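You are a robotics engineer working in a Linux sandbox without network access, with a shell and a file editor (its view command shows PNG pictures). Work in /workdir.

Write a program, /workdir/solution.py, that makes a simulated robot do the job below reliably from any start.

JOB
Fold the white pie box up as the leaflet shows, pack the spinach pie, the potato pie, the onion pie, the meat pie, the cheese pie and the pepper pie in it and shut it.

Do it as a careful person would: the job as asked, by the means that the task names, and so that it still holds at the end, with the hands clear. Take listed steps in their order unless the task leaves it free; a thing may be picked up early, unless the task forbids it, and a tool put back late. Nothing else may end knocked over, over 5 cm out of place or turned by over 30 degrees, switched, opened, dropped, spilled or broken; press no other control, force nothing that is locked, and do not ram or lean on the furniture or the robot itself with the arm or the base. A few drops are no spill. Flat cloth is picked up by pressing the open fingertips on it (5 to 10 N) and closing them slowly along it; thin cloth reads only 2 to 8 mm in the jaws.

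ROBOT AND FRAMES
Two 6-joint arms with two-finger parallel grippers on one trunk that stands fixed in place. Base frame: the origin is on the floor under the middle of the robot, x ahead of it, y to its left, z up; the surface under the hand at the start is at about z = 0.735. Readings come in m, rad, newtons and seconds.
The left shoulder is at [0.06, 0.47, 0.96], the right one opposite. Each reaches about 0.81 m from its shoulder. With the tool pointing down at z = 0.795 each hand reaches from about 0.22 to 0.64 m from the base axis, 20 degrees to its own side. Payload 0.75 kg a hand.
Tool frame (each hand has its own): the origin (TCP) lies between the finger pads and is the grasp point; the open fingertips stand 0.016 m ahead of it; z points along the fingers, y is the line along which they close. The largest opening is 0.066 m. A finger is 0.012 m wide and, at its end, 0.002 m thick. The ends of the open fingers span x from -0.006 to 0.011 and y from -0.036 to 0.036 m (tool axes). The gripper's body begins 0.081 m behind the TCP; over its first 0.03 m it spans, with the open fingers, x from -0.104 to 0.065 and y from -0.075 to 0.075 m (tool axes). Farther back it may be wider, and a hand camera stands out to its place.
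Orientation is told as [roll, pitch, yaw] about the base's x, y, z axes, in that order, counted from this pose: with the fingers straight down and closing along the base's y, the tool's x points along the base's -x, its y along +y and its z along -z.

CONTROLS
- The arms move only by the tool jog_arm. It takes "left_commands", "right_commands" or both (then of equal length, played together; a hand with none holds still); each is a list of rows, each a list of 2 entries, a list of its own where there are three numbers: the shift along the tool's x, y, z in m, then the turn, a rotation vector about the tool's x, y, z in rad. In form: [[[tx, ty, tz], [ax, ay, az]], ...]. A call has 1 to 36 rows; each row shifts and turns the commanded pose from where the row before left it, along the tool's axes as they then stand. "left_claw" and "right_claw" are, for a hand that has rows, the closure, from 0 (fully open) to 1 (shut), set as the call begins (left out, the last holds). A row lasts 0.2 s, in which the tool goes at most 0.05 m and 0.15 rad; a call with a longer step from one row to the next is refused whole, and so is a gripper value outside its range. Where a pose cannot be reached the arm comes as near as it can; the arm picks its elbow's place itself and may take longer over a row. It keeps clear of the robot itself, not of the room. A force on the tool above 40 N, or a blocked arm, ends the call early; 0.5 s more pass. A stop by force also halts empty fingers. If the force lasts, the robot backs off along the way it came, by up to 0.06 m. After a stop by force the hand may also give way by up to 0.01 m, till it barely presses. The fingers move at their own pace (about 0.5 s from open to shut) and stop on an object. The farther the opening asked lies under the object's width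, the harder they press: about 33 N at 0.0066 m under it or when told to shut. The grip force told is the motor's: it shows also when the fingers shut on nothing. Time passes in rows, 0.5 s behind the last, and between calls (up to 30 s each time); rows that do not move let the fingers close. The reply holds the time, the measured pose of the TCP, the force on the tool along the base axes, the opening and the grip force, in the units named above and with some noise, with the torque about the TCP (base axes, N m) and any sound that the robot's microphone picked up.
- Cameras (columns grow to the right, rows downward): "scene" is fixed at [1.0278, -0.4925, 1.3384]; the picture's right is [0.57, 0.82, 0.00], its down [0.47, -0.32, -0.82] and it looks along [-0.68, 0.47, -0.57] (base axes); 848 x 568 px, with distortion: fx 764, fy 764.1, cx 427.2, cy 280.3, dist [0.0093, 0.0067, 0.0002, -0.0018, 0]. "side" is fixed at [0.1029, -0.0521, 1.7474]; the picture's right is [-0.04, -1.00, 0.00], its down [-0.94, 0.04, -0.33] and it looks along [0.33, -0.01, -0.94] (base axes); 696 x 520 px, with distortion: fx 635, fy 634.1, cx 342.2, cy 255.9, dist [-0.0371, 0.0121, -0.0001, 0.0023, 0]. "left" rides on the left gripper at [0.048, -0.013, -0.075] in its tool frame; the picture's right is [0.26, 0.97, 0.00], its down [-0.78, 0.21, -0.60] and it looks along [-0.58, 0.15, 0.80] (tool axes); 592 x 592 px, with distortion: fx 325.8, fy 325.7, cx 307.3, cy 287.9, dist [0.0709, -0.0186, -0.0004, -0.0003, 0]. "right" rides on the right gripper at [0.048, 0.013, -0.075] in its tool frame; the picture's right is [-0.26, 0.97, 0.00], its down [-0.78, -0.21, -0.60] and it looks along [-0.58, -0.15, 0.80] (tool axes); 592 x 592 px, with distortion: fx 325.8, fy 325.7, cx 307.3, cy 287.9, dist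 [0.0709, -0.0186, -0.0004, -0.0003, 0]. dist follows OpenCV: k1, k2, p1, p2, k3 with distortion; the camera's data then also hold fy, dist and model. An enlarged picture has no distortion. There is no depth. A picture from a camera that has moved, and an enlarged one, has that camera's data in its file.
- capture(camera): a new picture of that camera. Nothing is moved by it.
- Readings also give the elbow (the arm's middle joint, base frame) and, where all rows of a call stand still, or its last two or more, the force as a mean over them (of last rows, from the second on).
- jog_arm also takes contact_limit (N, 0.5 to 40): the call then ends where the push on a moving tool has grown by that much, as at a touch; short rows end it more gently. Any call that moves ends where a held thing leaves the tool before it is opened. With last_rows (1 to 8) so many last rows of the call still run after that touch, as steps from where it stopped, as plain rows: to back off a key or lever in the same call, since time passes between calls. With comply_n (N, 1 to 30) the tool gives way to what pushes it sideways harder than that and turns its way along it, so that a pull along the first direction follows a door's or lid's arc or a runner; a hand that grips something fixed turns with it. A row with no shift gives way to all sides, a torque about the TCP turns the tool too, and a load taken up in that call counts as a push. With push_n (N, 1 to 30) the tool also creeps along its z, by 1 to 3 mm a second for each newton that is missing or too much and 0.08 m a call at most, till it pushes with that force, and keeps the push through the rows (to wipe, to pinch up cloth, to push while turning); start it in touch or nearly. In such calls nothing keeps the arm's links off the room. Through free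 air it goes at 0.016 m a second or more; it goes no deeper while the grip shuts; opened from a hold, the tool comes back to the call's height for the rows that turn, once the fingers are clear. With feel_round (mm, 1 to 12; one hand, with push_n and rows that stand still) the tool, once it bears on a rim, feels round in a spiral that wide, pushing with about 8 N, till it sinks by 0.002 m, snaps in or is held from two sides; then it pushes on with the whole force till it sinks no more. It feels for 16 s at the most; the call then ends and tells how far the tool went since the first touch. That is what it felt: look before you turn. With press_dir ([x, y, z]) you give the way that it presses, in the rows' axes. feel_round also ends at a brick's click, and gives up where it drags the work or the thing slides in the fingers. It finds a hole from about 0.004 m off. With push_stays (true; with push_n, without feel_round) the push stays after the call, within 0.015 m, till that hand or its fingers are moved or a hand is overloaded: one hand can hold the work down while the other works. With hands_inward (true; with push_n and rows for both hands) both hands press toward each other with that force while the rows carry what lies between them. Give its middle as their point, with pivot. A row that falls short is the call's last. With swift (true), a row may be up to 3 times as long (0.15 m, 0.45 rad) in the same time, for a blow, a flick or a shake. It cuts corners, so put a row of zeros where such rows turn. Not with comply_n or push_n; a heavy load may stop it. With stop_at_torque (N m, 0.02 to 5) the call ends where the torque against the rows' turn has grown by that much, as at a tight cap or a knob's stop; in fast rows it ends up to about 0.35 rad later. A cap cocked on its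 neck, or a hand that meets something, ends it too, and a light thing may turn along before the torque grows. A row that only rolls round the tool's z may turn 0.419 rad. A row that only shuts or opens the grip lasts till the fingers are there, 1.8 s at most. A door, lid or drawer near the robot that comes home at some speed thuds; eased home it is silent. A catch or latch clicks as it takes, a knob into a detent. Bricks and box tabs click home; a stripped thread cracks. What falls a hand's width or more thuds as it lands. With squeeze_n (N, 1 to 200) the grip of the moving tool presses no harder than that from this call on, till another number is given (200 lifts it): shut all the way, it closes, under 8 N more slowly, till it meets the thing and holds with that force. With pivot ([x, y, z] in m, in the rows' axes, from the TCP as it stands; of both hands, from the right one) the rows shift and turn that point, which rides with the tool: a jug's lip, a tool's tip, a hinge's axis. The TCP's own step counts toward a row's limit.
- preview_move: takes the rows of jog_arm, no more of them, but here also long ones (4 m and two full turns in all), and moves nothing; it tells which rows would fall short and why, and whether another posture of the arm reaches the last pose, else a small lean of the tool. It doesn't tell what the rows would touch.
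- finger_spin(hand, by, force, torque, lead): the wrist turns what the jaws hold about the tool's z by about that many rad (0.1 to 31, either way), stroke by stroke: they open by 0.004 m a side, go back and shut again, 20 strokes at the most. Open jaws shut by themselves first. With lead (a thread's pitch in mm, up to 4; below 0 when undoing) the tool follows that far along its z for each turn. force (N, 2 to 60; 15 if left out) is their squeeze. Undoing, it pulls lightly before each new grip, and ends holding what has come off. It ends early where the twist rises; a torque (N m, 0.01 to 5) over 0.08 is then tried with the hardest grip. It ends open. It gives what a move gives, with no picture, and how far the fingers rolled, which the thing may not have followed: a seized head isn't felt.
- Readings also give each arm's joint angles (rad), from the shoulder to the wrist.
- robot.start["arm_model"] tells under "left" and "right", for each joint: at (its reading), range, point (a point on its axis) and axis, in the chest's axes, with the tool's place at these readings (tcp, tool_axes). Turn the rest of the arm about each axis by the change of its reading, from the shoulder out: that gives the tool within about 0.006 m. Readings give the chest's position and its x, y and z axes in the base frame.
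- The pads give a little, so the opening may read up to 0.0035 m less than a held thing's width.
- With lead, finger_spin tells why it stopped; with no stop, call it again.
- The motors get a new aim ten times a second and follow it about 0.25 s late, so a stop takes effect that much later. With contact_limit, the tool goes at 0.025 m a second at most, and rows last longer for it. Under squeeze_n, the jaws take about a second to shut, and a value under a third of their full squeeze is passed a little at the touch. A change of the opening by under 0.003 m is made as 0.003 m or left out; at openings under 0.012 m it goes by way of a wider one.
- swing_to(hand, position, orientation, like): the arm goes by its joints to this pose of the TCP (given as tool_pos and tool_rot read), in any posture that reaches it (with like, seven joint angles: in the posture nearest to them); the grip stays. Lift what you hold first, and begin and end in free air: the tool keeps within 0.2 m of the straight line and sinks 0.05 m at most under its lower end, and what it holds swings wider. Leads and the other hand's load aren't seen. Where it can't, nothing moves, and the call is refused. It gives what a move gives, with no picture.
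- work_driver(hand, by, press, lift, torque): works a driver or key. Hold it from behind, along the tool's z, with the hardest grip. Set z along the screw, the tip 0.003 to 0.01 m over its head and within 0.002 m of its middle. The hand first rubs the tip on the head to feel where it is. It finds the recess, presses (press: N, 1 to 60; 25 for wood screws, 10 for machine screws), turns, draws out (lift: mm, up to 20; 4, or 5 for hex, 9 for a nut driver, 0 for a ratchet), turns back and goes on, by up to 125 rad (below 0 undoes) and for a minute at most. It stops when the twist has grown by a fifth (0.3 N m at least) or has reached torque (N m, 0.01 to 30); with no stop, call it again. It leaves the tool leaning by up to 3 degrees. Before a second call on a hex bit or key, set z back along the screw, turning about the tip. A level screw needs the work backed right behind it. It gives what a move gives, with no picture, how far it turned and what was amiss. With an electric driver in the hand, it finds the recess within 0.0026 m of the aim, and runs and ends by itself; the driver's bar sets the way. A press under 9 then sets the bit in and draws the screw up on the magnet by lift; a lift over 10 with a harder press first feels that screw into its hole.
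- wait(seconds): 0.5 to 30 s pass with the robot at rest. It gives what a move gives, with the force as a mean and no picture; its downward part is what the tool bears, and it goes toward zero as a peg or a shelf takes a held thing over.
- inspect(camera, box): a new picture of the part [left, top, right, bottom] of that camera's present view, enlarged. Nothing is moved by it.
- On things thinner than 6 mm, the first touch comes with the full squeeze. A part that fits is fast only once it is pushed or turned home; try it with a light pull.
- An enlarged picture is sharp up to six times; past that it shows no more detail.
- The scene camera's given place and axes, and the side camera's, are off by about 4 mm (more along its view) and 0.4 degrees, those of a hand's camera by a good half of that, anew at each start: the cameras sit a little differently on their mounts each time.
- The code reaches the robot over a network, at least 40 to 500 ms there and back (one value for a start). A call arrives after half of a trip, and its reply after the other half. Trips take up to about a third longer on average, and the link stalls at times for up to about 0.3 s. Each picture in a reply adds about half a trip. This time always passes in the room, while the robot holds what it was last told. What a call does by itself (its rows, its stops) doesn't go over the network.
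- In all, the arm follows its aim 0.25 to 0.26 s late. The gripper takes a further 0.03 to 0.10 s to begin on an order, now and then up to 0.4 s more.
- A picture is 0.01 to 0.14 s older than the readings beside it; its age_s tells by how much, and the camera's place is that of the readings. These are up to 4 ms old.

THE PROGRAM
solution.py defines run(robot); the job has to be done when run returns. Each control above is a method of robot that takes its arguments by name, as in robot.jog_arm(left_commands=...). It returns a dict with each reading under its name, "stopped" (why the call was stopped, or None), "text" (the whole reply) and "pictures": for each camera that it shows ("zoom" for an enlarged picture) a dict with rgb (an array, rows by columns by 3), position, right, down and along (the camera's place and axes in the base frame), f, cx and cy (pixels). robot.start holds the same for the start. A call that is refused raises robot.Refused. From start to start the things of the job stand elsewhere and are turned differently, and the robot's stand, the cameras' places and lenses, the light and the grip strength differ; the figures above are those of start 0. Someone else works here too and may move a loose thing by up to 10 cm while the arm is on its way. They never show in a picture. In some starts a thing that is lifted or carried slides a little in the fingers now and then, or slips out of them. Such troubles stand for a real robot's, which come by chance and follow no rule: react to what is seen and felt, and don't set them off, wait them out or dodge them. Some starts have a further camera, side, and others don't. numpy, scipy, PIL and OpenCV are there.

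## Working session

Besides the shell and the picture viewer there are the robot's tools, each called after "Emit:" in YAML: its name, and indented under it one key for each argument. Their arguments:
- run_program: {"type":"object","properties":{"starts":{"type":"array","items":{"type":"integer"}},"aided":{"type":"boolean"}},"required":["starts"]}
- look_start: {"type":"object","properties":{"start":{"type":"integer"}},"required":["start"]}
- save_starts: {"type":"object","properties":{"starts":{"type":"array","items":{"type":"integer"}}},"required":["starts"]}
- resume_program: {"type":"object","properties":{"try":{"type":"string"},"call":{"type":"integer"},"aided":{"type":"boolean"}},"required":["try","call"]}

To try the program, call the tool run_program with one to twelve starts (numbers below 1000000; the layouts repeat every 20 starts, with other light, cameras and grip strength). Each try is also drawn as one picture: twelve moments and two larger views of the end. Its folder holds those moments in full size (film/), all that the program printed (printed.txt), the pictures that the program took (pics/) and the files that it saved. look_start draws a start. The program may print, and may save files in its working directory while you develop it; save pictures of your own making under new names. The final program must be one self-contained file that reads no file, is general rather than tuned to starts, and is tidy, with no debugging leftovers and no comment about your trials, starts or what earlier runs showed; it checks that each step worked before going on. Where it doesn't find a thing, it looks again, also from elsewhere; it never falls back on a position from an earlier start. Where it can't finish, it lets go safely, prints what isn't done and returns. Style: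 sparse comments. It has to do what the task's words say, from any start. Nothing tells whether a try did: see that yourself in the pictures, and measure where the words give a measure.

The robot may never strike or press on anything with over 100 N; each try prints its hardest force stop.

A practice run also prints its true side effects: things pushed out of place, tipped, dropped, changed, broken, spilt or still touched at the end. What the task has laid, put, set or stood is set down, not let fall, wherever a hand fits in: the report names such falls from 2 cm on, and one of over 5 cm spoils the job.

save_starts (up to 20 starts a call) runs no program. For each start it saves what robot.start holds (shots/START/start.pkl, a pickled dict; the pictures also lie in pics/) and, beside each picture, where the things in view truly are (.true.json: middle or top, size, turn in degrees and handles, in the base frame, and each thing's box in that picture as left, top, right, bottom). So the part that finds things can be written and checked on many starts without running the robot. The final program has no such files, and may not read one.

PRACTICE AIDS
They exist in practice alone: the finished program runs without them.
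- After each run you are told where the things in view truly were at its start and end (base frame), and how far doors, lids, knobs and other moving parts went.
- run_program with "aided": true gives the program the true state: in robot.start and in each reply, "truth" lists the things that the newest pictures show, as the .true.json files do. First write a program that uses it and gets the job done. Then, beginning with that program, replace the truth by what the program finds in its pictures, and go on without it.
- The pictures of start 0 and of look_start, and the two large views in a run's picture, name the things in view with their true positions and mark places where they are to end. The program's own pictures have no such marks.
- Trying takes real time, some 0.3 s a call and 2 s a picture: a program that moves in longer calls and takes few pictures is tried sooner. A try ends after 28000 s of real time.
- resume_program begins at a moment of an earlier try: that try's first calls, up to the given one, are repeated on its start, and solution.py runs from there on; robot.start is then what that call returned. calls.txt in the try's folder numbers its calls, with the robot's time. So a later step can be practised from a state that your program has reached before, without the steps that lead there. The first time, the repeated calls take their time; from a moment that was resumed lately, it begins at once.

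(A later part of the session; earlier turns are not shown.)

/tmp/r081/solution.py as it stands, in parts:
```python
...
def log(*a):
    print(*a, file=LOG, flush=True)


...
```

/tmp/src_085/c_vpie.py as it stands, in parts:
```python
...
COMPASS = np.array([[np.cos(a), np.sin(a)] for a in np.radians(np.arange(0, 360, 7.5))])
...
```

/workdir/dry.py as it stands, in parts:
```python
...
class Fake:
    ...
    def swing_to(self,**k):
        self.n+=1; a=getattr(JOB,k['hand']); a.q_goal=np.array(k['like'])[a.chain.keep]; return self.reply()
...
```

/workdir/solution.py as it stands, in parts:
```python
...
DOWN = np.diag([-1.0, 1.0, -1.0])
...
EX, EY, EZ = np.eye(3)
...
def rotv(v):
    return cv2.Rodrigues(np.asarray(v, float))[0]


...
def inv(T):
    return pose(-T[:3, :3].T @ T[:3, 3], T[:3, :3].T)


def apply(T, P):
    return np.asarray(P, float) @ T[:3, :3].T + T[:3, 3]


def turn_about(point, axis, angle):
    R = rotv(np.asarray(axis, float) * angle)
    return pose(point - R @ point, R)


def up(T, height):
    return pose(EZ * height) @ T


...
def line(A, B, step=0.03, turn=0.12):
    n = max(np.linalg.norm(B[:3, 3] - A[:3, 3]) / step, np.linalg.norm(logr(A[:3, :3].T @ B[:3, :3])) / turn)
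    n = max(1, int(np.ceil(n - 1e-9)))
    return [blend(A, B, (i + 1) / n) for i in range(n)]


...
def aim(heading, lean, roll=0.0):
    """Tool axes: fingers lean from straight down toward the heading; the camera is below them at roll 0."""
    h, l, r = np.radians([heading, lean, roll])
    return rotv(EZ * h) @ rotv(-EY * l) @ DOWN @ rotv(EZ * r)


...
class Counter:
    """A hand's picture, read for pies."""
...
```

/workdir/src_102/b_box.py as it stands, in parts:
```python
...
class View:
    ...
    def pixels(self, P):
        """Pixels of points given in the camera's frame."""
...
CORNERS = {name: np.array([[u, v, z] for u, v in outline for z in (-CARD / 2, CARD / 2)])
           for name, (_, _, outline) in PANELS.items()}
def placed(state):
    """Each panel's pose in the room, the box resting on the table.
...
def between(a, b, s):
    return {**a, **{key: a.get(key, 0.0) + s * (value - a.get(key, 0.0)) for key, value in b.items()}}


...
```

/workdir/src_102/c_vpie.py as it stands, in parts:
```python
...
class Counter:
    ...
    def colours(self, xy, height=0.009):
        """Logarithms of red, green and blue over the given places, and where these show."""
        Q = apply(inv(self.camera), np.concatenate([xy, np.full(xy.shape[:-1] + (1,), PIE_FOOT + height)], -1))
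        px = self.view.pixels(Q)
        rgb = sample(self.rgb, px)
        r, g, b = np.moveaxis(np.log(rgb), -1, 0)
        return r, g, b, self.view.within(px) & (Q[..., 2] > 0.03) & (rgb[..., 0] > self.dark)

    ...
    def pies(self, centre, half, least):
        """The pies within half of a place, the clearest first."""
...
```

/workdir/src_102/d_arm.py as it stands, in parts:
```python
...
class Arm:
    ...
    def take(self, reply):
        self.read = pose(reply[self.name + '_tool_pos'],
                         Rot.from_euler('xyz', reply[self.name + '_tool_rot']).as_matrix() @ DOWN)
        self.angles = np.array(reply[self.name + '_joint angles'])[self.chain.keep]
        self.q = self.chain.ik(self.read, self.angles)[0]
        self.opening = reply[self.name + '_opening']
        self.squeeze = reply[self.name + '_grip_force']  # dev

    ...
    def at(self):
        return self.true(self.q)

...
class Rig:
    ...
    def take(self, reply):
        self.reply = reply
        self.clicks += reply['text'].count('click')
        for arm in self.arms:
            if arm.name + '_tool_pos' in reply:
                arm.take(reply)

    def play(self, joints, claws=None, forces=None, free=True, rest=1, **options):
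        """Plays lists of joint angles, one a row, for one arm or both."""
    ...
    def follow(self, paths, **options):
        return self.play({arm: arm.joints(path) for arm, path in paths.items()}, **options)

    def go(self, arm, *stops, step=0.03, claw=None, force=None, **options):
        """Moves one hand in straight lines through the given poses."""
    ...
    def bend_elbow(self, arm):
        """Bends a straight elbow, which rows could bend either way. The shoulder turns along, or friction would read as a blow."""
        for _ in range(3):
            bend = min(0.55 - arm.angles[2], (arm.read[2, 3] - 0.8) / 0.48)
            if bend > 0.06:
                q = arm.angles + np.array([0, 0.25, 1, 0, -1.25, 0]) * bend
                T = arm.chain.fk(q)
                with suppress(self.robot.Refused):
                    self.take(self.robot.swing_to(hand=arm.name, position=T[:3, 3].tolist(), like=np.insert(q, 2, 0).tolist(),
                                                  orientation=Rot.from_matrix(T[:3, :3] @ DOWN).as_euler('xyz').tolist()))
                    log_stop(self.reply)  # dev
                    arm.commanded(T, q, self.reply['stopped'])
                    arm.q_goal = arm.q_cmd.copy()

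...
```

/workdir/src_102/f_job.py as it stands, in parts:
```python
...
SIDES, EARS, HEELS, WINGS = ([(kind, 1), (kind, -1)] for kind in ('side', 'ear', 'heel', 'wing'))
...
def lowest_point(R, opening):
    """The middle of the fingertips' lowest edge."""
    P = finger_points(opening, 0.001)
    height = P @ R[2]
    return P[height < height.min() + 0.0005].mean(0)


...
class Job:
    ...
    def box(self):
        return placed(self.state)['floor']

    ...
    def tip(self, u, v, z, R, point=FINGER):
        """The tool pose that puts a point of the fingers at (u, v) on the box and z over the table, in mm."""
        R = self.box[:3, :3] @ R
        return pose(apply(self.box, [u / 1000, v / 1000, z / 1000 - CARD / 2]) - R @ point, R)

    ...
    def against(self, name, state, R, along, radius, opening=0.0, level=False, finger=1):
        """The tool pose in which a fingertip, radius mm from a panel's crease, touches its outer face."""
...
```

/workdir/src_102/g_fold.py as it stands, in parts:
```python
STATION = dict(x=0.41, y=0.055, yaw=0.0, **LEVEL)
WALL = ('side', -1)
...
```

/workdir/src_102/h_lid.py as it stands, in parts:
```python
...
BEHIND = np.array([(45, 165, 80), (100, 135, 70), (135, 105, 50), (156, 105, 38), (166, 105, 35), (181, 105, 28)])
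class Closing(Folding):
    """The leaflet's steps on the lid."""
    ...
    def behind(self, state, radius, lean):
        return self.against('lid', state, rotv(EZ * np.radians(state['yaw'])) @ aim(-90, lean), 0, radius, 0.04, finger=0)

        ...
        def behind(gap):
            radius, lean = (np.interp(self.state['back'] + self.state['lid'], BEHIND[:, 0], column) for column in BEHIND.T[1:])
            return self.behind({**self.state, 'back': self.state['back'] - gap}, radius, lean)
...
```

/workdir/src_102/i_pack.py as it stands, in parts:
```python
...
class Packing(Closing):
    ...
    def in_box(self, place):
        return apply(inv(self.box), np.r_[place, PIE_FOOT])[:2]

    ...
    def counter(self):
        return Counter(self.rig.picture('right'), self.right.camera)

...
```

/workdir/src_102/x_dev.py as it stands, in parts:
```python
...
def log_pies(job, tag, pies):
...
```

```bash
cd /workdir && sed -n 1480,1940p solution.py
```

```text
        rig.go(arm, self.tip(-48, -86, 9, aim(0, 18)), step=0.006, free=False)
        rig.go(arm, self.tip(-48, -93.1, 9, aim(0, 18)), step=0.003, claw=1, squeeze_n=40, free=False, rest=4)
        self.pinch_roll()
        self.state.update({'front': 90, 'top': 66, 'inner': 114, **dict.fromkeys(EARS + SIDES, 90)})

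    def pinch_roll(self):
        """A hard pinch lays the inner wall against the front; a light one then lets it slide."""
        rig, arm = self.rig, self.right
        opening = rig.shut(arm, squeeze_n=40)
        need(0.006 < opening < 0.0115, 'the front did not roll over')
        rig.grip(arm, claw_for(0.013), rows=1)
        rig.grip(arm, 1, squeeze_n=12, rows=7)

    def click_tabs(self):
        """The left hand presses the roll down while the right one keeps it together; gives whether it clicked."""
        rig, left, right = self.rig, self.left, self.right
        self.approach(left, lambda: self.tip(45, 40, 60, aim(-90, 25)), {'top': 5, 'inner': 5})
        R = aim(-90, 69, -90)
        end = lowest_point(R, 0)
        rig.go(left, self.tip(40, 10, 110, aim(-90, 50), end), claw=1)
        rig.swing({left: self.tip(40, -30, 100, R, end)})
        for v in (-98, -95, -101):
            ridge = self.tip(40, v, 48, R, end)
            rig.go(left, up(ridge, 0.03), up(ridge, 0.012), step=0.01)
            rig.settle(left, up(ridge, 0.008))
            rig.go(left, up(ridge, -0.004), step=0.003, free=False)
            for force in (8, 15, 21, 27, 33, 33):
                if rig.clicks < 2:
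                    rig.follow({left: [left.goal], right: [right.goal]}, forces={left: -force * EZ, right: -12 * EZ}, rest=3)
            rig.go(left, up(ridge, 0.03), free=False, rest=0)
            if rig.clicks >= 2:
                break
            rig.go(right, right.goal, free=False)
            self.pinch_roll()
        rig.go(left, self.tip(40, -30, 110, R, end), free=False)
        return rig.clicks >= 2

    def close_front(self):
        rig, left, right = self.rig, self.left, self.right
        if self.state['front'] < 84 or self.state['top'] + self.state['inner'] < 165:
            rig.swing({right: self.tip(-55, -200, 120, aim(95, 30, 90))}, rest=0)
            self.take_wall(left)
            if self.state['front'] < 30:
                self.raise_front()
            else:
                self.move({**STATION, 'y': 0.08, WALL: 91})
            rig.clicks = 0
            self.roll_front()
            self.let_go(left, 0.025, 0.04)
            clicked = self.click_tabs()
            rig.go(right, pose([0, -self.state['y'], 0.001]) @ right.goal, step=0.015, free=False)
            self.state.update(y=0.0, top=80, inner=100)
            rig.grip(right, 0.6, squeeze_n=200)
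            rig.go(right, back(right.goal, 0.05))
            self.park(right)
            self.overlook(left, 20, {'front': 5} if clicked else dict.fromkeys(('front', 'top', 'inner'), 20))
        need(self.state['front'] > 84 and self.state['top'] + self.state['inner'] > 165, 'the front does not stay rolled')


PACKING = dict(x=0.39, y=-0.01)
# The strokes that lay a flap over: the opening in mm, the hand's tilt and the force on the standing finger.
FLAT = ((55, 22, 21), (45, 30, 21), (35, 35, 20), (25, 33, 17), (16, 24, 15), (16, 8, 13))
PARTLY = FLAT[:3] + ((29, 35, 18),)
# For each of the lid's flaps: where the box is held while it is bent and the grip that bends it,
# the grip, strokes and seconds that crease it, the angle at which it then rests and the least that will do.
Flap = namedtuple('Flap', 'x bending creasing strokes hold rest least')
FLAPS = {('wing', -1): Flap(0.44, (288, 19, -68, -1), (240, 20, -15, 1), FLAT, 0.5, 94, 85),
         ('wing', 1): Flap(0.39, (288, 19, 68, 1), (235, 20, -18, -1), FLAT, 0.5, 94, 85),
         'lip': Flap(0.40, (0, 17, 0, -1), (0, 20, 0, 1), PARTLY, 4, 71, 63)}
# The left fingertips' radius on the lid and their lean, by the angle between lid and table.
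BEHIND = np.array([(45, 165, 80), (100, 135, 70), (135, 105, 50), (156, 105, 38), (166, 105, 35), (181, 105, 28)])


class Closing(Folding):
    """The leaflet's steps on the lid."""

    def bend_flaps(self, names):
        """The right hand tips the lid up off the table, and the left one grips its flaps and bends them."""
        left = self.left
        self.move(dict(STATION, x=0.44, y=0.0, pitch=-16, back=-2, lid=-1))
        for name in names:
            self.move(dict(x=FLAPS[name].x, y=0.0, yaw=0.0, roll=0.0, pitch=-16))
            self.take(left, name, self.clasp(name, *FLAPS[name].bending), angle=5, opening=0.045, standoff=0.06)
            self.move({name: 108}, pace=1.5)
            self.rig.robot.wait(seconds=2)
            self.move({name: 63}, pace=1.5)
            self.let_go(left, 0.02, 0.075)
            self.state[name] = 57
        self.rig.swing({left: self.tip(0, 250, 120, aim(-90, 30))}, claws={left: 0.3})

    def crease_flap(self, name):
        """One finger stands on the lid while the other closes over the flap and lays it flat."""
        rig, arm, flap = self.rig, self.left, FLAPS[name]

        def stand(opening, tilt):
            anchor = min(42, 57.5 - 35 * np.cos(np.radians(self.state[name])))
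            R = (placed({**self.state, name: 90 + tilt})[name] @ self.clasp(name, *flap.creasing))[:3, :3]
            spot = apply(placed(self.state)['lid'] @ crease(name, flap.creasing[0]), [-anchor / 1000, 0, CARD / 2])
            return pose(spot - R @ lowest_point(R, opening / 1000), R)
        self.approach(arm, lambda: up(stand(66, 15), 0.06))
        rig.go(arm, up(stand(66, 15), 0.04), up(stand(66, 15), 0.008), step=0.012)
        rig.go(arm, stand(66, 15), step=0.004, free=False)
        inward = -(placed(self.state)['lid'] @ crease(name))[:3, 0]
        rig.go(arm, arm.goal, force=-20 * EZ, rest=2)
        for opening, tilt, force in flap.strokes:
            rig.go(arm, stand(opening, tilt), step=0.008, claw=1 - opening / 66, force=2 * inward - force * EZ)
        rig.robot.wait(seconds=flap.hold)
        rig.go(arm, arm.goal, force=-5 * EZ)
        rig.go(arm, up(stand(50, 10), 0.01), up(stand(50, 10), 0.06), claw=claw_for(0.05), free=False)
        self.state[name] = flap.rest
        self.overlook(arm, 230, {name: 20})

    def fold_flaps(self):
        left, right = self.left, self.right
        low = [name for name, flap in FLAPS.items() if self.state[name] < flap.least]
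        if low:
            self.rig.swing({left: self.tip(-50, 370, 200, aim(-90, 40))}, claws={left: 0.3})
            self.take_wall(right)
            flat = [name for name in low if self.state[name] < 42]
            if flat:
                self.bend_flaps(flat)
            self.move(dict(STATION, back=0, lid=0, **PACKING))
            self.overlook(left, 230, dict.fromkeys(flat, 20))
            for name in low:
                for _ in range(3):
                    if 42 < self.state[name] < FLAPS[name].least:
                        self.crease_flap(name)
            self.let_go(right, 0.04, 0.06)
        need(all(self.state[name] > flap.least for name, flap in FLAPS.items()), 'a flap of the lid does not stand')

    def behind(self, state, radius, lean):
        return self.against('lid', state, rotv(EZ * np.radians(state['yaw'])) @ aim(-90, lean), 0, radius, 0.04, finger=0)

    def push_lid(self, start, *stops, count=6, **options):
        """The left fingertips push the lid from behind; a stop is a change of state, their radius and their lean."""
        path = []
        for change, *end in stops:
            for s in np.linspace(0, 1, count + 1)[1:]:
                path.append(self.behind(between(self.state, change, s), *(np.array(start) * (1 - s) + s * np.array(end))))
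            self.state, start = between(self.state, change, 1), end
        self.rig.follow({self.left: path}, free=False, **options)

    def raise_lid(self):
        """Lifts the lid by its near wing, then pushes the back upright from under it."""
        rig, left, right, wing = self.rig, self.left, self.right, ('wing', -1)
        self.fetch(right, **PACKING)
        self.press({right: (20, -38, aim(88, 21))}, 10, 0.066)
        if self.state['back'] < 17:
            self.take(left, wing, self.clasp(wing, 250, 18, -40, 1))
            self.move(dict(back=73, lid=6), pace=1.2)
            rig.robot.wait(seconds=2)
            self.move(dict(back=36, lid=2), pace=1.5)
            self.let_go(left, 0.025, 0.05)
            self.state.update(back=23, lid=0)
        self.approach(left, lambda: self.tip(0, 400, 220, aim(-90, 55)), {'back': 10}, claw=0.4)
        need(self.state['back'] + self.state['lid'] > 15, 'the lid does not stay off the table')
        under = up(self.behind(self.state, 160, 75), -0.012)
        rig.swing({left: pose(EY * 0.08) @ under})
        rig.go(left, under)
        self.push_lid((160, 75), (dict(back=72, lid=10), 110, 80), (dict(back=92, lid=10), 60, 70))
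        rig.robot.wait(seconds=4)
        self.push_lid((60, 70), (dict(back=72, lid=8), 80, 80), (dict(back=45, lid=4), 100, 85), count=4)
        rig.go(left, pose(EY * 0.1) @ left.goal)
        self.lift(right)
        self.state.update(back=48, lid=2)
        self.overlook(right, 30, {'back': 15})
        need(self.state['back'] > 32, 'the back does not stand')

    def lower_lid(self, *lids, **options):
        for lid in lids:
            start, end = ([np.interp(angle, BEHIND[:, 0], column) for column in BEHIND.T[1:]]
                          for angle in (self.state['back'] + self.state['lid'], 90 + lid))
            self.push_lid(start, (dict(back=90, lid=lid), *end), **options)

    def hook_front(self):
        """Shuts the right fingers aslant on the ridge of the front; a small opening shows that they stand too high."""
        rig, arm = self.rig, self.right
        self.approach(arm, lambda: back(self.tip(0, -92, 37, aim(90, 45, 90)), 0.06), {'back': 6}, claw=claw_for(0.036))
        hook = self.tip(0, -92, 37, aim(90, 45, 90))
        for attempt in range(3):
            if attempt:
                hook = up(hook, max(arm.opening - 0.0168, -0.004))
                rig.grip(arm, claw_for(0.036))
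            rig.go(arm, back(hook, 0.012 if attempt else 0.025), hook, step=0.012)
            rig.settle(arm, hook)
            rig.grip(arm, 1, squeeze_n=6, rows=4)
            rig.shut(arm, squeeze_n=6)
            if arm.opening > 0.0145:
                break
        need(0.012 < arm.opening < 0.021, 'the right hand got no hold of the front')
        return hook

    def tuck_lid(self):
        """The left hand lowers the lid while the right one holds the front and leads the lip in behind it."""
        rig, left, right = self.rig, self.left, self.right

        def rock(*leans):
            ridge = apply(hook, FINGER) + 0.003 * EZ
            rig.go(right, *[turn_about(ridge, self.box[:3, 0], np.radians(lean - 45)) @ hook for lean in leans], step=0.008, free=False)

        def behind(gap):
            radius, lean = (np.interp(self.state['back'] + self.state['lid'], BEHIND[:, 0], column) for column in BEHIND.T[1:])
            return self.behind({**self.state, 'back': self.state['back'] - gap}, radius, lean)
        rig.swing({left: behind(20)}, claws={left: 0.4})
        hook, right.load = self.hook_front(), 'front'
        rig.go(left, behind(8))
        self.state['back'] -= 8
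        self.lower_lid(*[lid for lid in (10, 45) if lid > self.state['lid']], 66)
        right.load = None
        rock(33, 20)
        self.lower_lid(76, 82, count=3, forces={left: -4 * EZ})
        rock(33, 45)
        self.lower_lid(87, count=3, forces={left: -4 * EZ})
        rig.grip(right, claw_for(right.opening + 0.004), squeeze_n=200)
        rig.go(right, up(back(right.goal, 0.04), 0.005), step=0.01, free=False)
        self.state['lip'] = 88

    def press_lid(self):
        rig, left = self.rig, self.left
        self.lower_lid(91, count=3, forces={left: -14 * EZ})
        rig.robot.wait(seconds=10)
        rig.go(left, left.goal, force=-3 * EZ)
        rig.go(left, up(left.goal, 0.03), step=0.01, free=False)

    def shut(self):
        rig, left, right = self.rig, self.left, self.right
        if self.state['back'] + self.state['lid'] < 170:
            self.fetch(right, **PACKING)
            self.tuck_lid()
        else:
            self.approach(left, lambda: up(self.behind(self.state, 105, 28), 0.06), claw=0.4)
            rig.go(left, self.behind(self.state, 105, 28), step=0.01)
        self.press_lid()
        self.park(left)
        self.overlook(right, 0, {'back': 3, 'lid': 4})
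        need(self.state['back'] + self.state['lid'] > 179, 'the lid does not stay down')


# The pies' places (u, v) in the box, the farthest first so that no pie is carried over another.
PLACES = np.array([(-35, 56), (35, 56), (-35, 0), (35, 1), (35, -52), (-35, -54)]) / 1000
PIE_GRIP = np.array([0.0031, 0.0, TIP - 0.005])
# The width of a pie with so many corners.
PIE_WIDTH = {3: 0.049, 4: 0.044}
# How high a pie is carried, and the v at which it is just before and just behind the front wall.
OVER_PIES, OVER_WALL, OUTSIDE, INSIDE = 0.036, 0.055, -0.138, -0.053
# Where the right hand looks for pies.
SWEEP = ((0.46, -0.28), (0.35, -0.28), (0.57, -0.28), (0.4, -0.15), (0.28, -0.25))


def pie_pose(place, foot, heading, lean):
    """The tool pose round a pie, the fingertips just over its foot."""
    R = aim(heading, lean)
    T = pose(np.r_[place, foot] - R @ PIE_GRIP, R)
    return up(T, foot + 0.0015 - apply(T, lowest_point(R, 0.05))[2])


def grip_offset(pie, heading):
    """From a pie's middle to the middle between the jaws, along the line on which they close."""
    across = rotv(EZ * np.radians(heading))[:2, 1]
    return (pie_reach(pie.corners, pie.yaw, across) - pie_reach(pie.corners, pie.yaw, -across)) / 2 * across


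class Packing(Closing):
    """The pies, and the order of the whole job."""

    def __init__(self, robot):
        super().__init__(robot)
        self.filled, self.misses = set(), []

    def in_box(self, place):
        return apply(inv(self.box), np.r_[place, PIE_FOOT])[:2]

    def slot_of(self, pie):
        """The number of the place in the box at which a pie lies, or None."""
        distances = np.linalg.norm((PLACES - self.in_box(pie.place)) * [0.6, 1], axis=1)
        return distances.argmin() if distances.min() < 0.012 else None

    def slot_pose(self, slot, lean):
        return pie_pose(apply(self.box, np.r_[PLACES[slot], 0])[:2], TABLE + CARD + 0.001, self.state['yaw'] + 90, lean)

    def counter(self):
        return Counter(self.rig.picture('right'), self.right.camera)

    def look_for_pies(self, place):
        """The pies round a place outside the box; those that could not be picked up before count for less."""
        arm, R = self.right, aim(80 if place[0] > 0.33 else 40, 6)
        spot = apply(arm.mount, unit([0, -0.36, 1]) * 0.28)
        self.rig.swing({arm: pose(np.r_[place, PIE_FOOT] - R @ spot, R)}, claws={arm: 0})
        pies = [pie for pie in self.counter().pies(place, 0.2, 0.42) if (np.abs(self.in_box(pie.place)) > 0.1).any()]
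        return [pie._replace(score=pie.score * 0.6 ** sum(np.linalg.norm(pie.place - miss) < 0.02 for miss in self.misses))
                for pie in pies]

    def pies_in_box(self):
        self.overlook(self.right, 0, {'back': 6})
        pies = [pie for pie in self.counter().pies(self.box[:2, 3], 0.11, 0.38) if (np.abs(self.in_box(pie.place)) < 0.085).all()]
        return pies

    def loose_pies(self, count, last):
        """Looks for so many pies outside the box, first where they were last seen."""
        pies = []
        for place in ([np.mean([pie.place for pie in last], 0)] if last else []) + list(SWEEP):
            with suppress(Trouble):
                pies = distinct(pies + self.look_for_pies(place))
            if sum(pie.score > 0.65 for pie in pies) >= count:
                break
        return pies[:count]

    def pie_grasp(self, pie, slot):
        """The heading and lean with which the right hand reaches both a pie and its place, and has room for its fingers."""
        arm, options = self.right, []

        def strain(T):
            q, miss = arm.solve(T, np.array([0.5, 0.8, 1.3, 0.0, 0.9, 0.0]))
            return 1e4 * miss + 200 * max(0, q[1] - 1.05) + 100 * max(0, 0.45 - q[4]) + 4 * abs(q[5] + 0.8)
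        leans = {lean: strain(self.slot_pose(slot, lean)) + lean for lean in (8, 14, 20, 26)}
        for turn in range(0, 360, 60 if pie.corners == 3 else 90):
            heading = (pie.yaw + turn + 180) % 360 - 180
            if -60 < heading < 150:
                middle = pie.place + grip_offset(pie, heading)
                spots = np.array(list(product(np.arange(-8, 9, 2), np.r_[-44:-31:2, 32:45:2]))) / 1000
                spots = middle + spots @ rotv(EZ * np.radians(heading))[:2, :2].T
                walls = np.mean([0.085 < np.abs(self.in_box(spot)).max() < 0.105 for spot in spots[::5]])
                crowding = 250 * (pie.counter.clutter(spots[None]) + walls)
                options += [(cost + crowding + strain(pie_pose(middle, pie.foot, heading, lean)), heading, lean) for lean, cost in leans.items()]
        return min(options)[1:]

    def pick(self, pie, slot, tries=3):
        """Grips a pie, following it if it has been moved; gives the tool's lean."""
        rig, arm = self.rig, self.right
        heading, lean = self.pie_grasp(pie, slot)

        def target():
            return pie_pose(pie.place + grip_offset(pie, heading), pie.foot, heading, lean)
        rig.swing({arm: back(target(), 0.075)}, claws={arm: 0})
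        for standoff in (0.075, 0.04):
            rig.go(arm, back(target(), standoff), step=0.015)
            seen = self.counter().fit(pie.place)
            need(tries and seen.score > 0.4, 'a pie is not where it was')
            if seen.corners != pie.corners or np.linalg.norm(seen.place - pie.place) > 0.011:
                return self.pick(seen, slot, tries - 1)
            step = 60 if pie.corners == 3 else 90
            heading, pie = heading + (seen.yaw - heading + step / 2) % step - step / 2, seen
        T = target()
        rig.go(arm, back(T, 0.025), T, step=0.01)
        rig.settle(arm, T)
        self.nip(PIE_WIDTH[pie.corners])
        return lean

    def nip(self, width):
        """Shuts the fingers slowly and gently on a pie, raising them a little if they drag on its ground."""
        rig, arm = self.rig, self.right
        rig.grip(arm, 1, squeeze_n=2, rows=16)
        for _ in range(4):
            if arm.opening < width - 0.002:
                break
            rig.go(arm, up(arm.goal, 0.0015), free=False, rest=5)
        need(EMPTY['pie'] < arm.opening < width + 0.003, 'the right hand got no hold of a pie')
        arm.load = 'pie'

    def set_down(self, goal):
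        rig, arm = self.rig, self.right
        rig.go(arm, up(goal, 0.015), step=0.015, rest=0)
        rig.go(arm, goal, step=0.005)
        arm.load = None
        rig.grip(arm, claw_for(arm.opening + 0.017), squeeze_n=200)
        rig.go(arm, up(goal, 0.03), up(goal, 0.07), step=0.015)

    def pack(self, pie, slot):
        rig, arm = self.rig, self.right
        lean = self.pick(pie, slot)
        start, (u, v) = arm.goal, self.in_box(pie.place)

        def over(v, height):
            return up(pose(self.box[:3, 1] * (v - PLACES[slot, 1])) @ self.slot_pose(slot, lean), height)
        try:
            rig.go(arm, up(start, 0.015), step=0.008, rest=0, free=False)
            if v < OUTSIDE:
                rig.go(arm, up(start, OVER_PIES), over(OUTSIDE, OVER_PIES), step=0.02)
                self.look(arm)
                way = [over(OUTSIDE, OVER_WALL), over(INSIDE, OVER_WALL), over(INSIDE, OVER_PIES)]
            else:
                way = [up(start, OVER_PIES if max(abs(u), abs(v)) < 0.09 else OVER_WALL)]
            goal = self.slot_pose(slot, lean)
            rig.go(arm, *way, up(goal, way[-1][2, 3] - goal[2, 3]), step=0.02, rest=0)
        except Trouble:
            if arm.load:
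                rig.go(arm, up(start, max(arm.goal[2, 3] - start[2, 3], OVER_PIES)), step=0.02, rest=0)
                self.set_down(start)
            raise
        self.set_down(goal)

    def pack_pies(self):
        """Packs the pies in their order; one that lies in the box where it was not set down is set down anew."""
        loose, tidied = [], 0
        for _ in range(16):
            inside = self.pies_in_box()
            strays = [pie for pie in inside if self.slot_of(pie) not in self.filled and tidied < 4]
            if len(inside) >= len(PIES) and not strays:
                return
            self.fetch(self.right, **PACKING)
            if strays:
                pie, tidied = strays[0], tidied + 1
            else:
                loose = self.loose_pies(len(PIES) - len(inside), loose)
                need(loose, 'a pie was not found')
                pie = loose.pop(np.argmin([list(PIES).index(pie.name) for pie in loose]))
            others = np.array([self.in_box(other.place) for other in inside if other is not pie] + [[1, 1]])
            slot = int(np.argmax([min(np.abs((others - place) / [0.06, 0.048]).max(1).min(), 0.9) for place in PLACES]))
            try:
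                self.pack(pie, slot)
                self.filled.add(slot)
            except Trouble as trouble:
                self.misses.append(pie.place)
                self.right.load = None
                self.rig.grip(self.right, 0, squeeze_n=200)
                self.lift(self.right)
        raise Trouble('a pie could not be packed')

    def stages(self):
        """What is to be done in turn, and the folds that are in doubt after a failed attempt."""
        return (('measuring the flat box', self.calibrate, None),
                ('folding the sides up', self.raise_sides, SIDES),
                ('folding the back ears in', self.fold_heels, SIDES + HEELS),
                ('folding the front ears in', self.fold_ears, SIDES + EARS),
                ('rolling the front', self.close_front, [WALL, 'front', 'top', 'inner']),
                ('folding the flaps of the lid', self.fold_flaps, list(FLAPS)),
                ('raising the back and the lid', self.raise_lid, ['back']),
                ('packing the pies', self.pack_pies, ['back']),
                ('shutting the lid', self.shut, ['back', 'lid']))

    def achieve(self, act, doubtful):
        """Tries a stage up to four times; gives None, or what kept it from working."""
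        for attempt in range(4):
            try:
                if attempt and doubtful:
                    self.overlook(self.left, 40, dict.fromkeys(doubtful, 35))
                    self.park(self.left)
                return act()
            except Trouble as trouble:
                reason = str(trouble)
                self.stand_clear()
        return reason


def run(robot):
    job = Packing(robot)
    stages = job.stages()
    for number, (_, act, doubtful) in enumerate(stages):
        reason = job.achieve(act, doubtful)
        if reason:
            print(f'Stopped, as {reason}. Not done: {", ".join(name for name, _, _ in stages[number:])}.')
            return
    with suppress(Trouble):
        job.park(job.left, job.right)
    print('The box is folded, packed and shut.')
```

```bash
cd /workdir && python3 -m pyflakes solution.py 2>&1 | head; awk 'length>120 {print FILENAME": "FNR": "length}' src/[a-w]_*.py | wc -l;  awk 'length>130 && !/# dev$/ {print FILENAME": "FNR": "$0}' src/[a-w]_*.py; grep -n '# dev$' src/[a-w]_*.py | cut -c1-170; python3 - <<'E'
import ast,collections
t=ast.parse(open('solution.py').read())
loads=collections.Counter()
for n in ast.walk(t):
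    if isinstance(n,ast.Name) and isinstance(n.ctx,ast.Load): loads[n.id]+=1
    if isinstance(n,ast.Attribute) and isinstance(n.ctx,ast.Load): loads[n.attr]+=1
for n in ast.walk(t):
    if isinstance(n,(ast.FunctionDef,ast.ClassDef)) and not loads[n.name] and not n.name.startswith('__'): print('unused def',n.name)
    if isinstance(n,ast.Name) and isinstance(n.ctx,ast.Store) and not loads[n.id] and n.id!='_': print('unused name',n.id,n.lineno)
    if isinstance(n,ast.Attribute) and isinstance(n.ctx,ast.Store) and not loads[n.attr]: print('unused attr',n.attr,n.lineno)
    if isinstance(n,ast.FunctionDef):
        l={m.id for m in ast.walk(n) if isinstance(m,ast.Name) and isinstance(m.ctx,ast.Load)}
        s={m.id for m in ast.walk(n) if isinstance(m,ast.Name) and isinstance(m.ctx,ast.Store)}|{a.arg for a in n.args.args}|{m.name for m in ast.walk(n) if isinstance(m,ast.ExceptHandler) and m.name}
        for k in s-l-{'_','self'}: print('unused local',n.name,k)
E
```

```text
python3.13: No module named pyflakes
38
src/c_track.py: 92:         drops = [np.clip((dx * c + dy * s - 0.7 * np.abs(dy * c - dx * s)) / 0.15, 0, 1) for c, s in COMPASS[::4].astype(np.float32)]
src/c_track.py: 184:                 at, height = edge_peaks(drop * (1 - 0.4 * np.abs(np.linspace(-1, 1, 2 * reach + 3))), np.arange(-reach - 1, reach + 2))
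src/d_arm.py: 212:         """Bends a straight elbow, which rows could bend either way. The shoulder turns along, or friction would read as a blow."""
src/f_job.py: 77:         stops = {arm: [pose([x0 + x, middle + y * s, z], aim(heading * s, lean, roll * s)) for x, y, z, heading, lean, roll in SURVEY]
src/g_fold.py: 136:                 self.approach(left, lambda: self.tip(20 * name[1], 170, 110, aim(-60, 15)), {**dict.fromkeys(SIDES, 6), ('heel', 1): 6})
src/g_fold.py: 183:                 return self.against('inner', {**self.state, 'front': front, 'top': bend * 0.75, 'inner': bend * 0.25}, R, -45, radius, 0.04)
src/h_lid.py: 144:             rig.go(right, *[turn_about(ridge, self.box[:3, 0], np.radians(lean - 45)) @ hook for lean in leans], step=0.008, free=False)
src/i_pack.py: 90:                 options += [(cost + crowding + strain(pie_pose(middle, pie.foot, heading, lean)), heading, lean) for lean, cost in leans.items()]
src/c_vpie.py:80:        self.parts = contrast, closed, on_wood, shown.mean(), np.linalg.norm(slant)  # dev
src/c_vpie.py:99:            self.allparts = {**getattr(self, 'allparts', {}), id(found[-1]): (score, *self.parts)}  # dev
src/d_arm.py:43:        self.squeeze = reply[self.name + '_grip_force']  # dev
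src/d_arm.py:170:        log_stop(self.reply)  # dev
src/d_arm.py:221:                    log_stop(self.reply)  # dev
src/e_cal.py:59:            log('weed', misfits)  # dev
src/f_job.py:90:            log(arm.name, len(views), short(place_of(survey.blank)))  # dev
src/f_job.py:99:        log('cal', survey.solve(), survey.errors * ERROR_SPREAD * 1000)  # dev
src/f_job.py:113:        log(name, round(match.count), round(match.share, 2))  # dev
src/f_job.py:148:        log_look(self, arm, sights, state, spread, match)  # dev
src/f_job.py:208:            log('take', name, arm.opening)  # dev
src/g_fold.py:32:                log('edge', edge)  # dev
src/g_fold.py:58:        peek(self, 'folded', (50, 0, 0), 0.2)  # dev
src/g_fold.py:70:        peek(self, 'folded', (-50, 0, 0), 0.2)  # dev
src/g_fold.py:114:        peek(self, f'{name}', (60 * name[1], 100 if name[0] == 'heel' else -100, 0), 0.13)  # dev
src/g_fold.py:173:        peek(self, 'front up', (-50, -100, 0), 0.2)  # dev
src/g_fold.py:192:        peek(self, 'over', (-30, -100, 0), 0.15)  # dev
src/g_fold.py:202:        peek(self, f'pinch {arm.opening}', (-30, -100, 0), 0.15)  # dev
src/g_fold.py:223:                    peek(self, f'push {force} {right.opening} {where(self, right)} {where(self, left, end)}', (40, -95, 30), 0.08)  # dev
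src/h_lid.py:104:        peek(self, 'up', (0, 100, 50), 0.25)  # dev
src/h_lid.py:132:            log('hook', arm.opening, where(self, arm))  # dev
src/h_lid.py:154:        peek(self, f'up {right.opening}', (0, 0, 50), 0.2)  # dev
src/h_lid.py:158:        peek(self, 'lid 82', (0, -60, 50), 0.12)  # dev
src/h_lid.py:169:        peek(self, 'pressed', (0, -60, 50), 0.12)  # dev
src/h_lid.py:172:        peek(self, 'off', (0, 0, 50), 0.2)  # dev
src/i_pack.py:60:        log_pies(self, 'in box', pies)  # dev
src/i_pack.py:71:        log_pies(self, 'loose', pies)  # dev
src/i_pack.py:104:            log_pies(self, f'close {heading:.0f} {lean}', [seen])  # dev
src/i_pack.py:124:        log('gripped', arm.opening, arm.squeeze)  # dev
src/i_pack.py:132:        peek(self, f'down {arm.opening}', (0, 0, 0), 0.13)  # dev
src/i_pack.py:182:                log('TROUBLE', trouble)  # dev
src/i_pack.py:210:                log('TROUBLE', trouble)  # dev
unused def run
unused local refine nudge
unused local pack_pies trouble
```

```bash
cd /workdir && cp solution.py /tmp/before.py && awk 'length>120 && !/# dev$/ {print FILENAME":"FNR":"$0}' src/[a-w]_*.py
```

```text
src/b_box.py:34:                             side([(87.8, 145.8), (96, 148.8), (104.5, 155.8), (113.2, 167.2), (121.9, 183), (121.9, 302.1),
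src/c_track.py:92:        drops = [np.clip((dx * c + dy * s - 0.7 * np.abs(dy * c - dx * s)) / 0.15, 0, 1) for c, s in COMPASS[::4].astype(np.float32)]
src/c_track.py:136:        moved = [placed({**self.state, key: self.state[key] + step * self.spread[key]}) for key, step in zip(keys, steps)]
src/c_track.py:170:            frames, score = placed({**self.state, name: angle}), -0.5 * ((angle - self.prior[name]) / self.spread[name]) ** 2
src/c_track.py:184:                at, height = edge_peaks(drop * (1 - 0.4 * np.abs(np.linspace(-1, 1, 2 * reach + 3))), np.arange(-reach - 1, reach + 2))
src/c_vpie.py:8:# Each pie's corners and its filling, in logarithms: the least and the usual red over green, and half the least green over blue.
src/c_vpie.py:72:        r, g, b, shown = self.colours(middle + (edge + np.array([[-0.004], [-0.002], [0.003], [0.006]]))[..., None] * COMPASS)
src/c_vpie.py:89:            total, weight = (cv2.filter2D(image.astype(np.float32), -1, ring / ring.sum(), borderType=cv2.BORDER_CONSTANT)
src/d_arm.py:8:LAG_SPREAD = np.array([[1.5, 0.6, 0, 0], [5, 1.5, 20, 4], [4, 0.7, 15, 0], [8, 0.5, 0, 0], [4, 0.6, 0, 0], [8, 0.5, 0, 0]]) / 1000
src/d_arm.py:158:            steps += [{arm: last[arm] + (q - last[arm]) * (k + 1) / parts for arm, q in aim_.items()} for k in range(parts)]
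src/d_arm.py:208:        n = max(int(np.max(np.abs(q - arm.q_goal) / [0.06, 0.06, 0.08, 0.12, 0.12, 0.12])) + 1 for arm, q in ends.items())
src/d_arm.py:209:        return self.play({arm: list(np.linspace(arm.q_goal, q, n + 1)[1:]) for arm, q in ends.items()}, claws, rest=rest)
src/d_arm.py:212:        """Bends a straight elbow, which rows could bend either way. The shoulder turns along, or friction would read as a blow."""
src/d_arm.py:219:                    self.take(self.robot.swing_to(hand=arm.name, position=T[:3, 3].tolist(), like=np.insert(q, 2, 0).tolist(),
src/d_arm.py:220:                                                  orientation=Rot.from_matrix(T[:3, :3] @ DOWN).as_euler('xyz').tolist()))
src/f_job.py:77:        stops = {arm: [pose([x0 + x, middle + y * s, z], aim(heading * s, lean, roll * s)) for x, y, z, heading, lean, roll in SURVEY]
src/f_job.py:120:        px = view.pixels(apply(inv(view.T), np.vstack([apply(F, CORNERS[panel]) for panel, F in placed(self.state).items()])))
src/f_job.py:131:        """Measures the box with a hand's camera and the fixed ones; loose gives the spread of folds that are in doubt."""
src/f_job.py:228:            count = max(sum(len(line(a[arm], b[arm], 0.003, 0.022)) for a, b in zip(probes, probes[1:])) for arm in paths)
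src/f_job.py:250:        at = {arm: self.tip(u, v, 3, self.box[:3, :3].T @ R, lowest_point(R, opening)) for arm, (u, v, R) in spots.items()}
src/f_job.py:252:        rig.follow({arm: line(arm.goal, up(T, 0.012), 0.022) + line(up(T, 0.012), T, 0.005) for arm, T in at.items()}, free=False)
src/g_fold.py:45:            if abs(self.state['x'] - STATION['x']) < 0.025 and abs(self.state['y'] - y) < 0.005 and abs(self.state['yaw']) < 3.5:
src/g_fold.py:69:        self.move({**tilted, WALL: 60, 'roll': -30}, {**STATION, **HANGING, WALL: 110, 'x': 0.39}, {WALL: 144, 'x': 0.375})
src/g_fold.py:136:                self.approach(left, lambda: self.tip(20 * name[1], 170, 110, aim(-60, 15)), {**dict.fromkeys(SIDES, 6), ('heel', 1): 6})
src/g_fold.py:151:                self.approach(right, lambda: self.tip(0, -160, 110, aim(65, 15)), {**dict.fromkeys(SIDES, 6), ('ear', 1): 6})
src/g_fold.py:183:                return self.against('inner', {**self.state, 'front': front, 'top': bend * 0.75, 'inner': bend * 0.25}, R, -45, radius, 0.04)
src/g_fold.py:191:        rig.follow({arm: path + line(path[-1], self.tip(-48, -85, 50 if fresh else 36, aim(0, 3)), 0.006, 0.08)}, free=False)
src/g_fold.py:222:                    rig.follow({left: [left.goal], right: [right.goal]}, forces={left: -force * EZ, right: -12 * EZ}, rest=3)
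src/g_fold.py:251:        need(self.state['front'] > 84 and self.state['top'] + self.state['inner'] > 165, 'the front does not stay rolled')
src/h_lid.py:75:        return self.against('lid', state, rotv(EZ * np.radians(state['yaw'])) @ aim(-90, lean), 0, radius, 0.04, finger=0)
src/h_lid.py:82:                path.append(self.behind(between(self.state, change, s), *(np.array(start) * (1 - s) + s * np.array(end))))
src/h_lid.py:144:            rig.go(right, *[turn_about(ridge, self.box[:3, 0], np.radians(lean - 45)) @ hook for lean in leans], step=0.008, free=False)
src/h_lid.py:147:            radius, lean = (np.interp(self.state['back'] + self.state['lid'], BEHIND[:, 0], column) for column in BEHIND.T[1:])
src/i_pack.py:54:        return [pie._replace(score=pie.score * 0.6 ** sum(np.linalg.norm(pie.place - miss) < 0.02 for miss in self.misses))
src/i_pack.py:59:        pies = [pie for pie in self.counter().pies(self.box[:2, 3], 0.11, 0.38) if (np.abs(self.in_box(pie.place)) < 0.085).all()]
src/i_pack.py:75:        """The heading and lean with which the right hand reaches both a pie and its place, and has room for its fingers."""
src/i_pack.py:90:                options += [(cost + crowding + strain(pie_pose(middle, pie.foot, heading, lean)), heading, lean) for lean, cost in leans.items()]
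```

```bash
cd /workdir && cat > /tmp/wrap.py <<'E'
def sub(f,a,b):
    s=open('src/'+f).read(); assert s.count(a)==1,(f,a,s.count(a)); open('src/'+f,'w').write(s.replace(a,b))
def br(f,a,b,n):
    "break between a and b (joined by a space), indent n"
    sub(f,a+' '+b,a+'\n'+' '*n+b)
sub('b_box.py',"(121.9, 183), (121.9, 302.1),\n                                   (87.8, 315.2)]","(121.9, 183),\n                                   (121.9, 302.1), (87.8, 315.2)]")
br('c_track.py',"/ 0.15, 0, 1)","for c, s in COMPASS[::4]",17)
br('c_track.py',"step * self.spread[key]})","for key, step in zip(keys, steps)]",17)
sub('c_track.py',"frames, score = placed({**self.state, name: angle}), -0.5","frames = placed({**self.state, name: angle})\n            score = -0.5")
br('c_track.py',"2 * reach + 3))),","np.arange(-reach - 1, reach + 2))",40)
sub('c_vpie.py',"in logarithms: the least and the usual red over green, and half","in logarithms: the least and the usual red over green,\n# and half")
sub('c_vpie.py',"r, g, b, shown = self.colours(middle + (edge + np.array([[-0.004], [-0.002], [0.003], [0.006]]))[..., None] * COMPASS)",
 "rings = edge + np.array([[-0.004], [-0.002], [0.003], [0.006]])\n        r, g, b, shown = self.colours(middle + rings[..., None] * COMPASS)")
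sub('c_vpie.py',"total, weight = (cv2.filter2D(image.astype(np.float32), -1, ring / ring.sum(), borderType","kernel = ring / ring.sum()\n            total, weight = (cv2.filter2D(image.astype(np.float32), -1, kernel, borderType")
br('d_arm.py',"[4, 0.7, 15, 0],","[8, 0.5, 0, 0], [4, 0.6",23)
br('d_arm.py',"for arm, q in aim_.items()}","for k in range(parts)]",22)
sub('d_arm.py',"        n = max(int(np.max(np.abs(q - arm.q_goal) / [0.06, 0.06, 0.08, 0.12, 0.12, 0.12])) + 1 for arm, q in ends.items())\n        return self.play({arm: list(np.linspace(arm.q_goal, q, n + 1)[1:]) for arm, q in ends.items()}, claws, rest=rest)",
 "        strides = [0.06, 0.06, 0.08, 0.12, 0.12, 0.12]\n        n = max(int(np.max(np.abs(q - arm.q_goal) / strides)) + 1 for arm, q in ends.items())\n        joints = {arm: list(np.linspace(arm.q_goal, q, n + 1)[1:]) for arm, q in ends.items()}\n        return self.play(joints, claws, rest=rest)")
sub('d_arm.py','either way. The shoulder turns along, or friction would read as a blow."""','either way.\n\n        The shoulder turns along, or friction would read as a blow."""')
sub('d_arm.py',"""                with suppress(self.robot.Refused):
                    self.take(self.robot.swing_to(hand=arm.name, position=T[:3, 3].tolist(), like=np.insert(q, 2, 0).tolist(),
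                                                  orientation=Rot.from_matrix(T[:3, :3] @ DOWN).as_euler('xyz').tolist()))""",
"""                orientation = Rot.from_matrix(T[:3, :3] @ DOWN).as_euler('xyz').tolist()
                with suppress(self.robot.Refused):
                    self.take(self.robot.swing_to(hand=arm.name, position=T[:3, 3].tolist(), orientation=orientation,
                                                  like=np.insert(q, 2, 0).tolist()))""")
br('f_job.py',"aim(heading * s, lean, roll * s))","for x, y, z, heading",23)
sub('f_job.py',"px = view.pixels(apply(inv(view.T), np.vstack([apply(F, CORNERS[panel]) for panel, F in placed(self.state).items()])))",
 "corners = np.vstack([apply(F, CORNERS[panel]) for panel, F in placed(self.state).items()])\n        px = view.pixels(apply(inv(view.T), corners))")
sub('f_job.py',"loose gives the spread of folds that are in doubt.","loose gives the spread of doubtful folds.")
br('f_job.py',"zip(probes, probes[1:]))","for arm in paths)",24)
br('f_job.py',"lowest_point(R, opening))","for arm, (u, v, R) in spots",14)
br('f_job.py',"line(up(T, 0.012), T, 0.005)","for arm, T in at.items()}, free=False)",20)
sub('g_fold.py',"            if abs(self.state['x'] - STATION['x']) < 0.025 and abs(self.state['y'] - y) < 0.005 and abs(self.state['yaw']) < 3.5:",
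 "            there = abs(self.state['x'] - STATION['x']) < 0.025 and abs(self.state['y'] - y) < 0.005\n            if there and abs(self.state['yaw']) < 3.5:")
br('g_fold.py',"WALL: 110, 'x': 0.39},","{WALL: 144",18)
br('g_fold.py',"aim(-60, 15)),","{**dict.fromkeys(SIDES, 6), ('heel', 1)",30)
br('g_fold.py',"aim(65, 15)),","{**dict.fromkeys(SIDES, 6), ('ear', 1)",30)
sub('g_fold.py',"return self.against('inner', {**self.state, 'front': front, 'top': bend * 0.75, 'inner': bend * 0.25}, R, -45, radius, 0.04)",
 "state = {**self.state, 'front': front, 'top': bend * 0.75, 'inner': bend * 0.25}\n                return self.against('inner', state, R, -45, radius, 0.04)")
sub('g_fold.py',"rig.follow({arm: path + line(path[-1], self.tip(-48, -85, 50 if fresh else 36, aim(0, 3)), 0.006, 0.08)}, free=False)",
 "path += line(path[-1], self.tip(-48, -85, 50 if fresh else 36, aim(0, 3)), 0.006, 0.08)\n        rig.follow({arm: path}, free=False)")
br('g_fold.py',"right: [right.goal]},","forces={left: -force",31)
br('g_fold.py',"self.state['inner'] > 165,","'the front does not stay rolled'",13)
sub('h_lid.py',"return self.against('lid', state, rotv(EZ * np.radians(state['yaw'])) @ aim(-90, lean), 0, radius, 0.04, finger=0)",
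 "R = rotv(EZ * np.radians(state['yaw'])) @ aim(-90, lean)\n        return self.against('lid', state, R, 0, radius, 0.04, finger=0)")
sub('h_lid.py',"path.append(self.behind(between(self.state, change, s), *(np.array(start) * (1 - s) + s * np.array(end))))",
 "radius, lean = np.array(start) * (1 - s) + s * np.array(end)\n                path.append(self.behind(between(self.state, change, s), radius, lean))")
sub('h_lid.py',"rig.go(right, *[turn_about(ridge, self.box[:3, 0], np.radians(lean - 45)) @ hook for lean in leans], step=0.008, free=False)",
 "stops = [turn_about(ridge, self.box[:3, 0], np.radians(lean - 45)) @ hook for lean in leans]\n            rig.go(right, *stops, step=0.008, free=False)")
sub('h_lid.py',"radius, lean = (np.interp(self.state['back'] + self.state['lid'], BEHIND[:, 0], column) for column in BEHIND.T[1:])",
 "radius, lean = stance(self.state['back'] + self.state['lid'])")
sub('h_lid.py',"""            start, end = ([np.interp(angle, BEHIND[:, 0], column) for column in BEHIND.T[1:]]
                          for angle in (self.state['back'] + self.state['lid'], 90 + lid))
""","""            start, end = stance(self.state['back'] + self.state['lid']), stance(90 + lid)
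""")
sub('h_lid.py',"\n\nclass Closing(Folding):","\n\ndef stance(angle):\n    return [np.interp(angle, BEHIND[:, 0], column) for column in BEHIND.T[1:]]\n\n\nclass Closing(Folding):")
sub('i_pack.py',"""        return [pie._replace(score=pie.score * 0.6 ** sum(np.linalg.norm(pie.place - miss) < 0.02 for miss in self.misses))
                for pie in pies]""","""        missed = [sum(np.linalg.norm(pie.place - miss) < 0.02 for miss in self.misses) for pie in pies]
        return [pie._replace(score=pie.score * 0.6 ** times) for pie, times in zip(pies, missed)]""")
sub('i_pack.py',"""        pies = [pie for pie in self.counter().pies(self.box[:2, 3], 0.11, 0.38) if (np.abs(self.in_box(pie.place)) < 0.085).all()]
        log_pies(self, 'in box', pies)  # dev
        return pies
""","""        pies = self.counter().pies(self.box[:2, 3], 0.11, 0.38)
        log_pies(self, 'in box', pies)  # dev
        return [pie for pie in pies if (np.abs(self.in_box(pie.place)) < 0.085).all()]
""")
sub('i_pack.py',"The heading and lean with which the right hand reaches both a pie and its place, and has room for its fingers.","The heading and lean with which the right hand reaches a pie and its place, with room for its fingers.")
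br('i_pack.py',"heading, lean)), heading, lean)","for lean, cost in leans",28)
sub('i_pack.py',"""            except Trouble as trouble:
                log('TROUBLE', trouble)  # dev
                self.misses""","""            except Trouble:
                log('TROUBLE', __import__('sys').exc_info()[1])  # dev
                self.misses""")
E
python3 /tmp/wrap.py; sed -n 198,228p src/i_pack.py; ./final.sh; awk 'length>120' solution.py; diff /tmp/before.py solution.py | grep -c '^>'
```

```text
                ('raising the back and the lid', self.raise_lid, ['back']),
                ('packing the pies', self.pack_pies, ['back']),
                ('shutting the lid', self.shut, ['back', 'lid']))

    def achieve(self, act, doubtful):
        """Tries a stage up to four times; gives None, or what kept it from working."""
        for attempt in range(4):
            try:
                if attempt and doubtful:
                    self.overlook(self.left, 40, dict.fromkeys(doubtful, 35))
                    self.park(self.left)
                return act()
            except Trouble as trouble:
                log('TROUBLE', trouble)  # dev
                reason = str(trouble)
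                self.stand_clear()
        return reason


def run(robot):
    job = Packing(robot)
    stages = job.stages()
    for number, (_, act, doubtful) in enumerate(stages):
        reason = job.achieve(act, doubtful)
        if reason:
            print(f'Stopped, as {reason}. Not done: {", ".join(name for name, _, _ in stages[number:])}.')
            return
    with suppress(Trouble):
        job.park(job.left, job.right)
    print('The box is folded, packed and shut.')
 1968 11733 96736 solution.py
77
```

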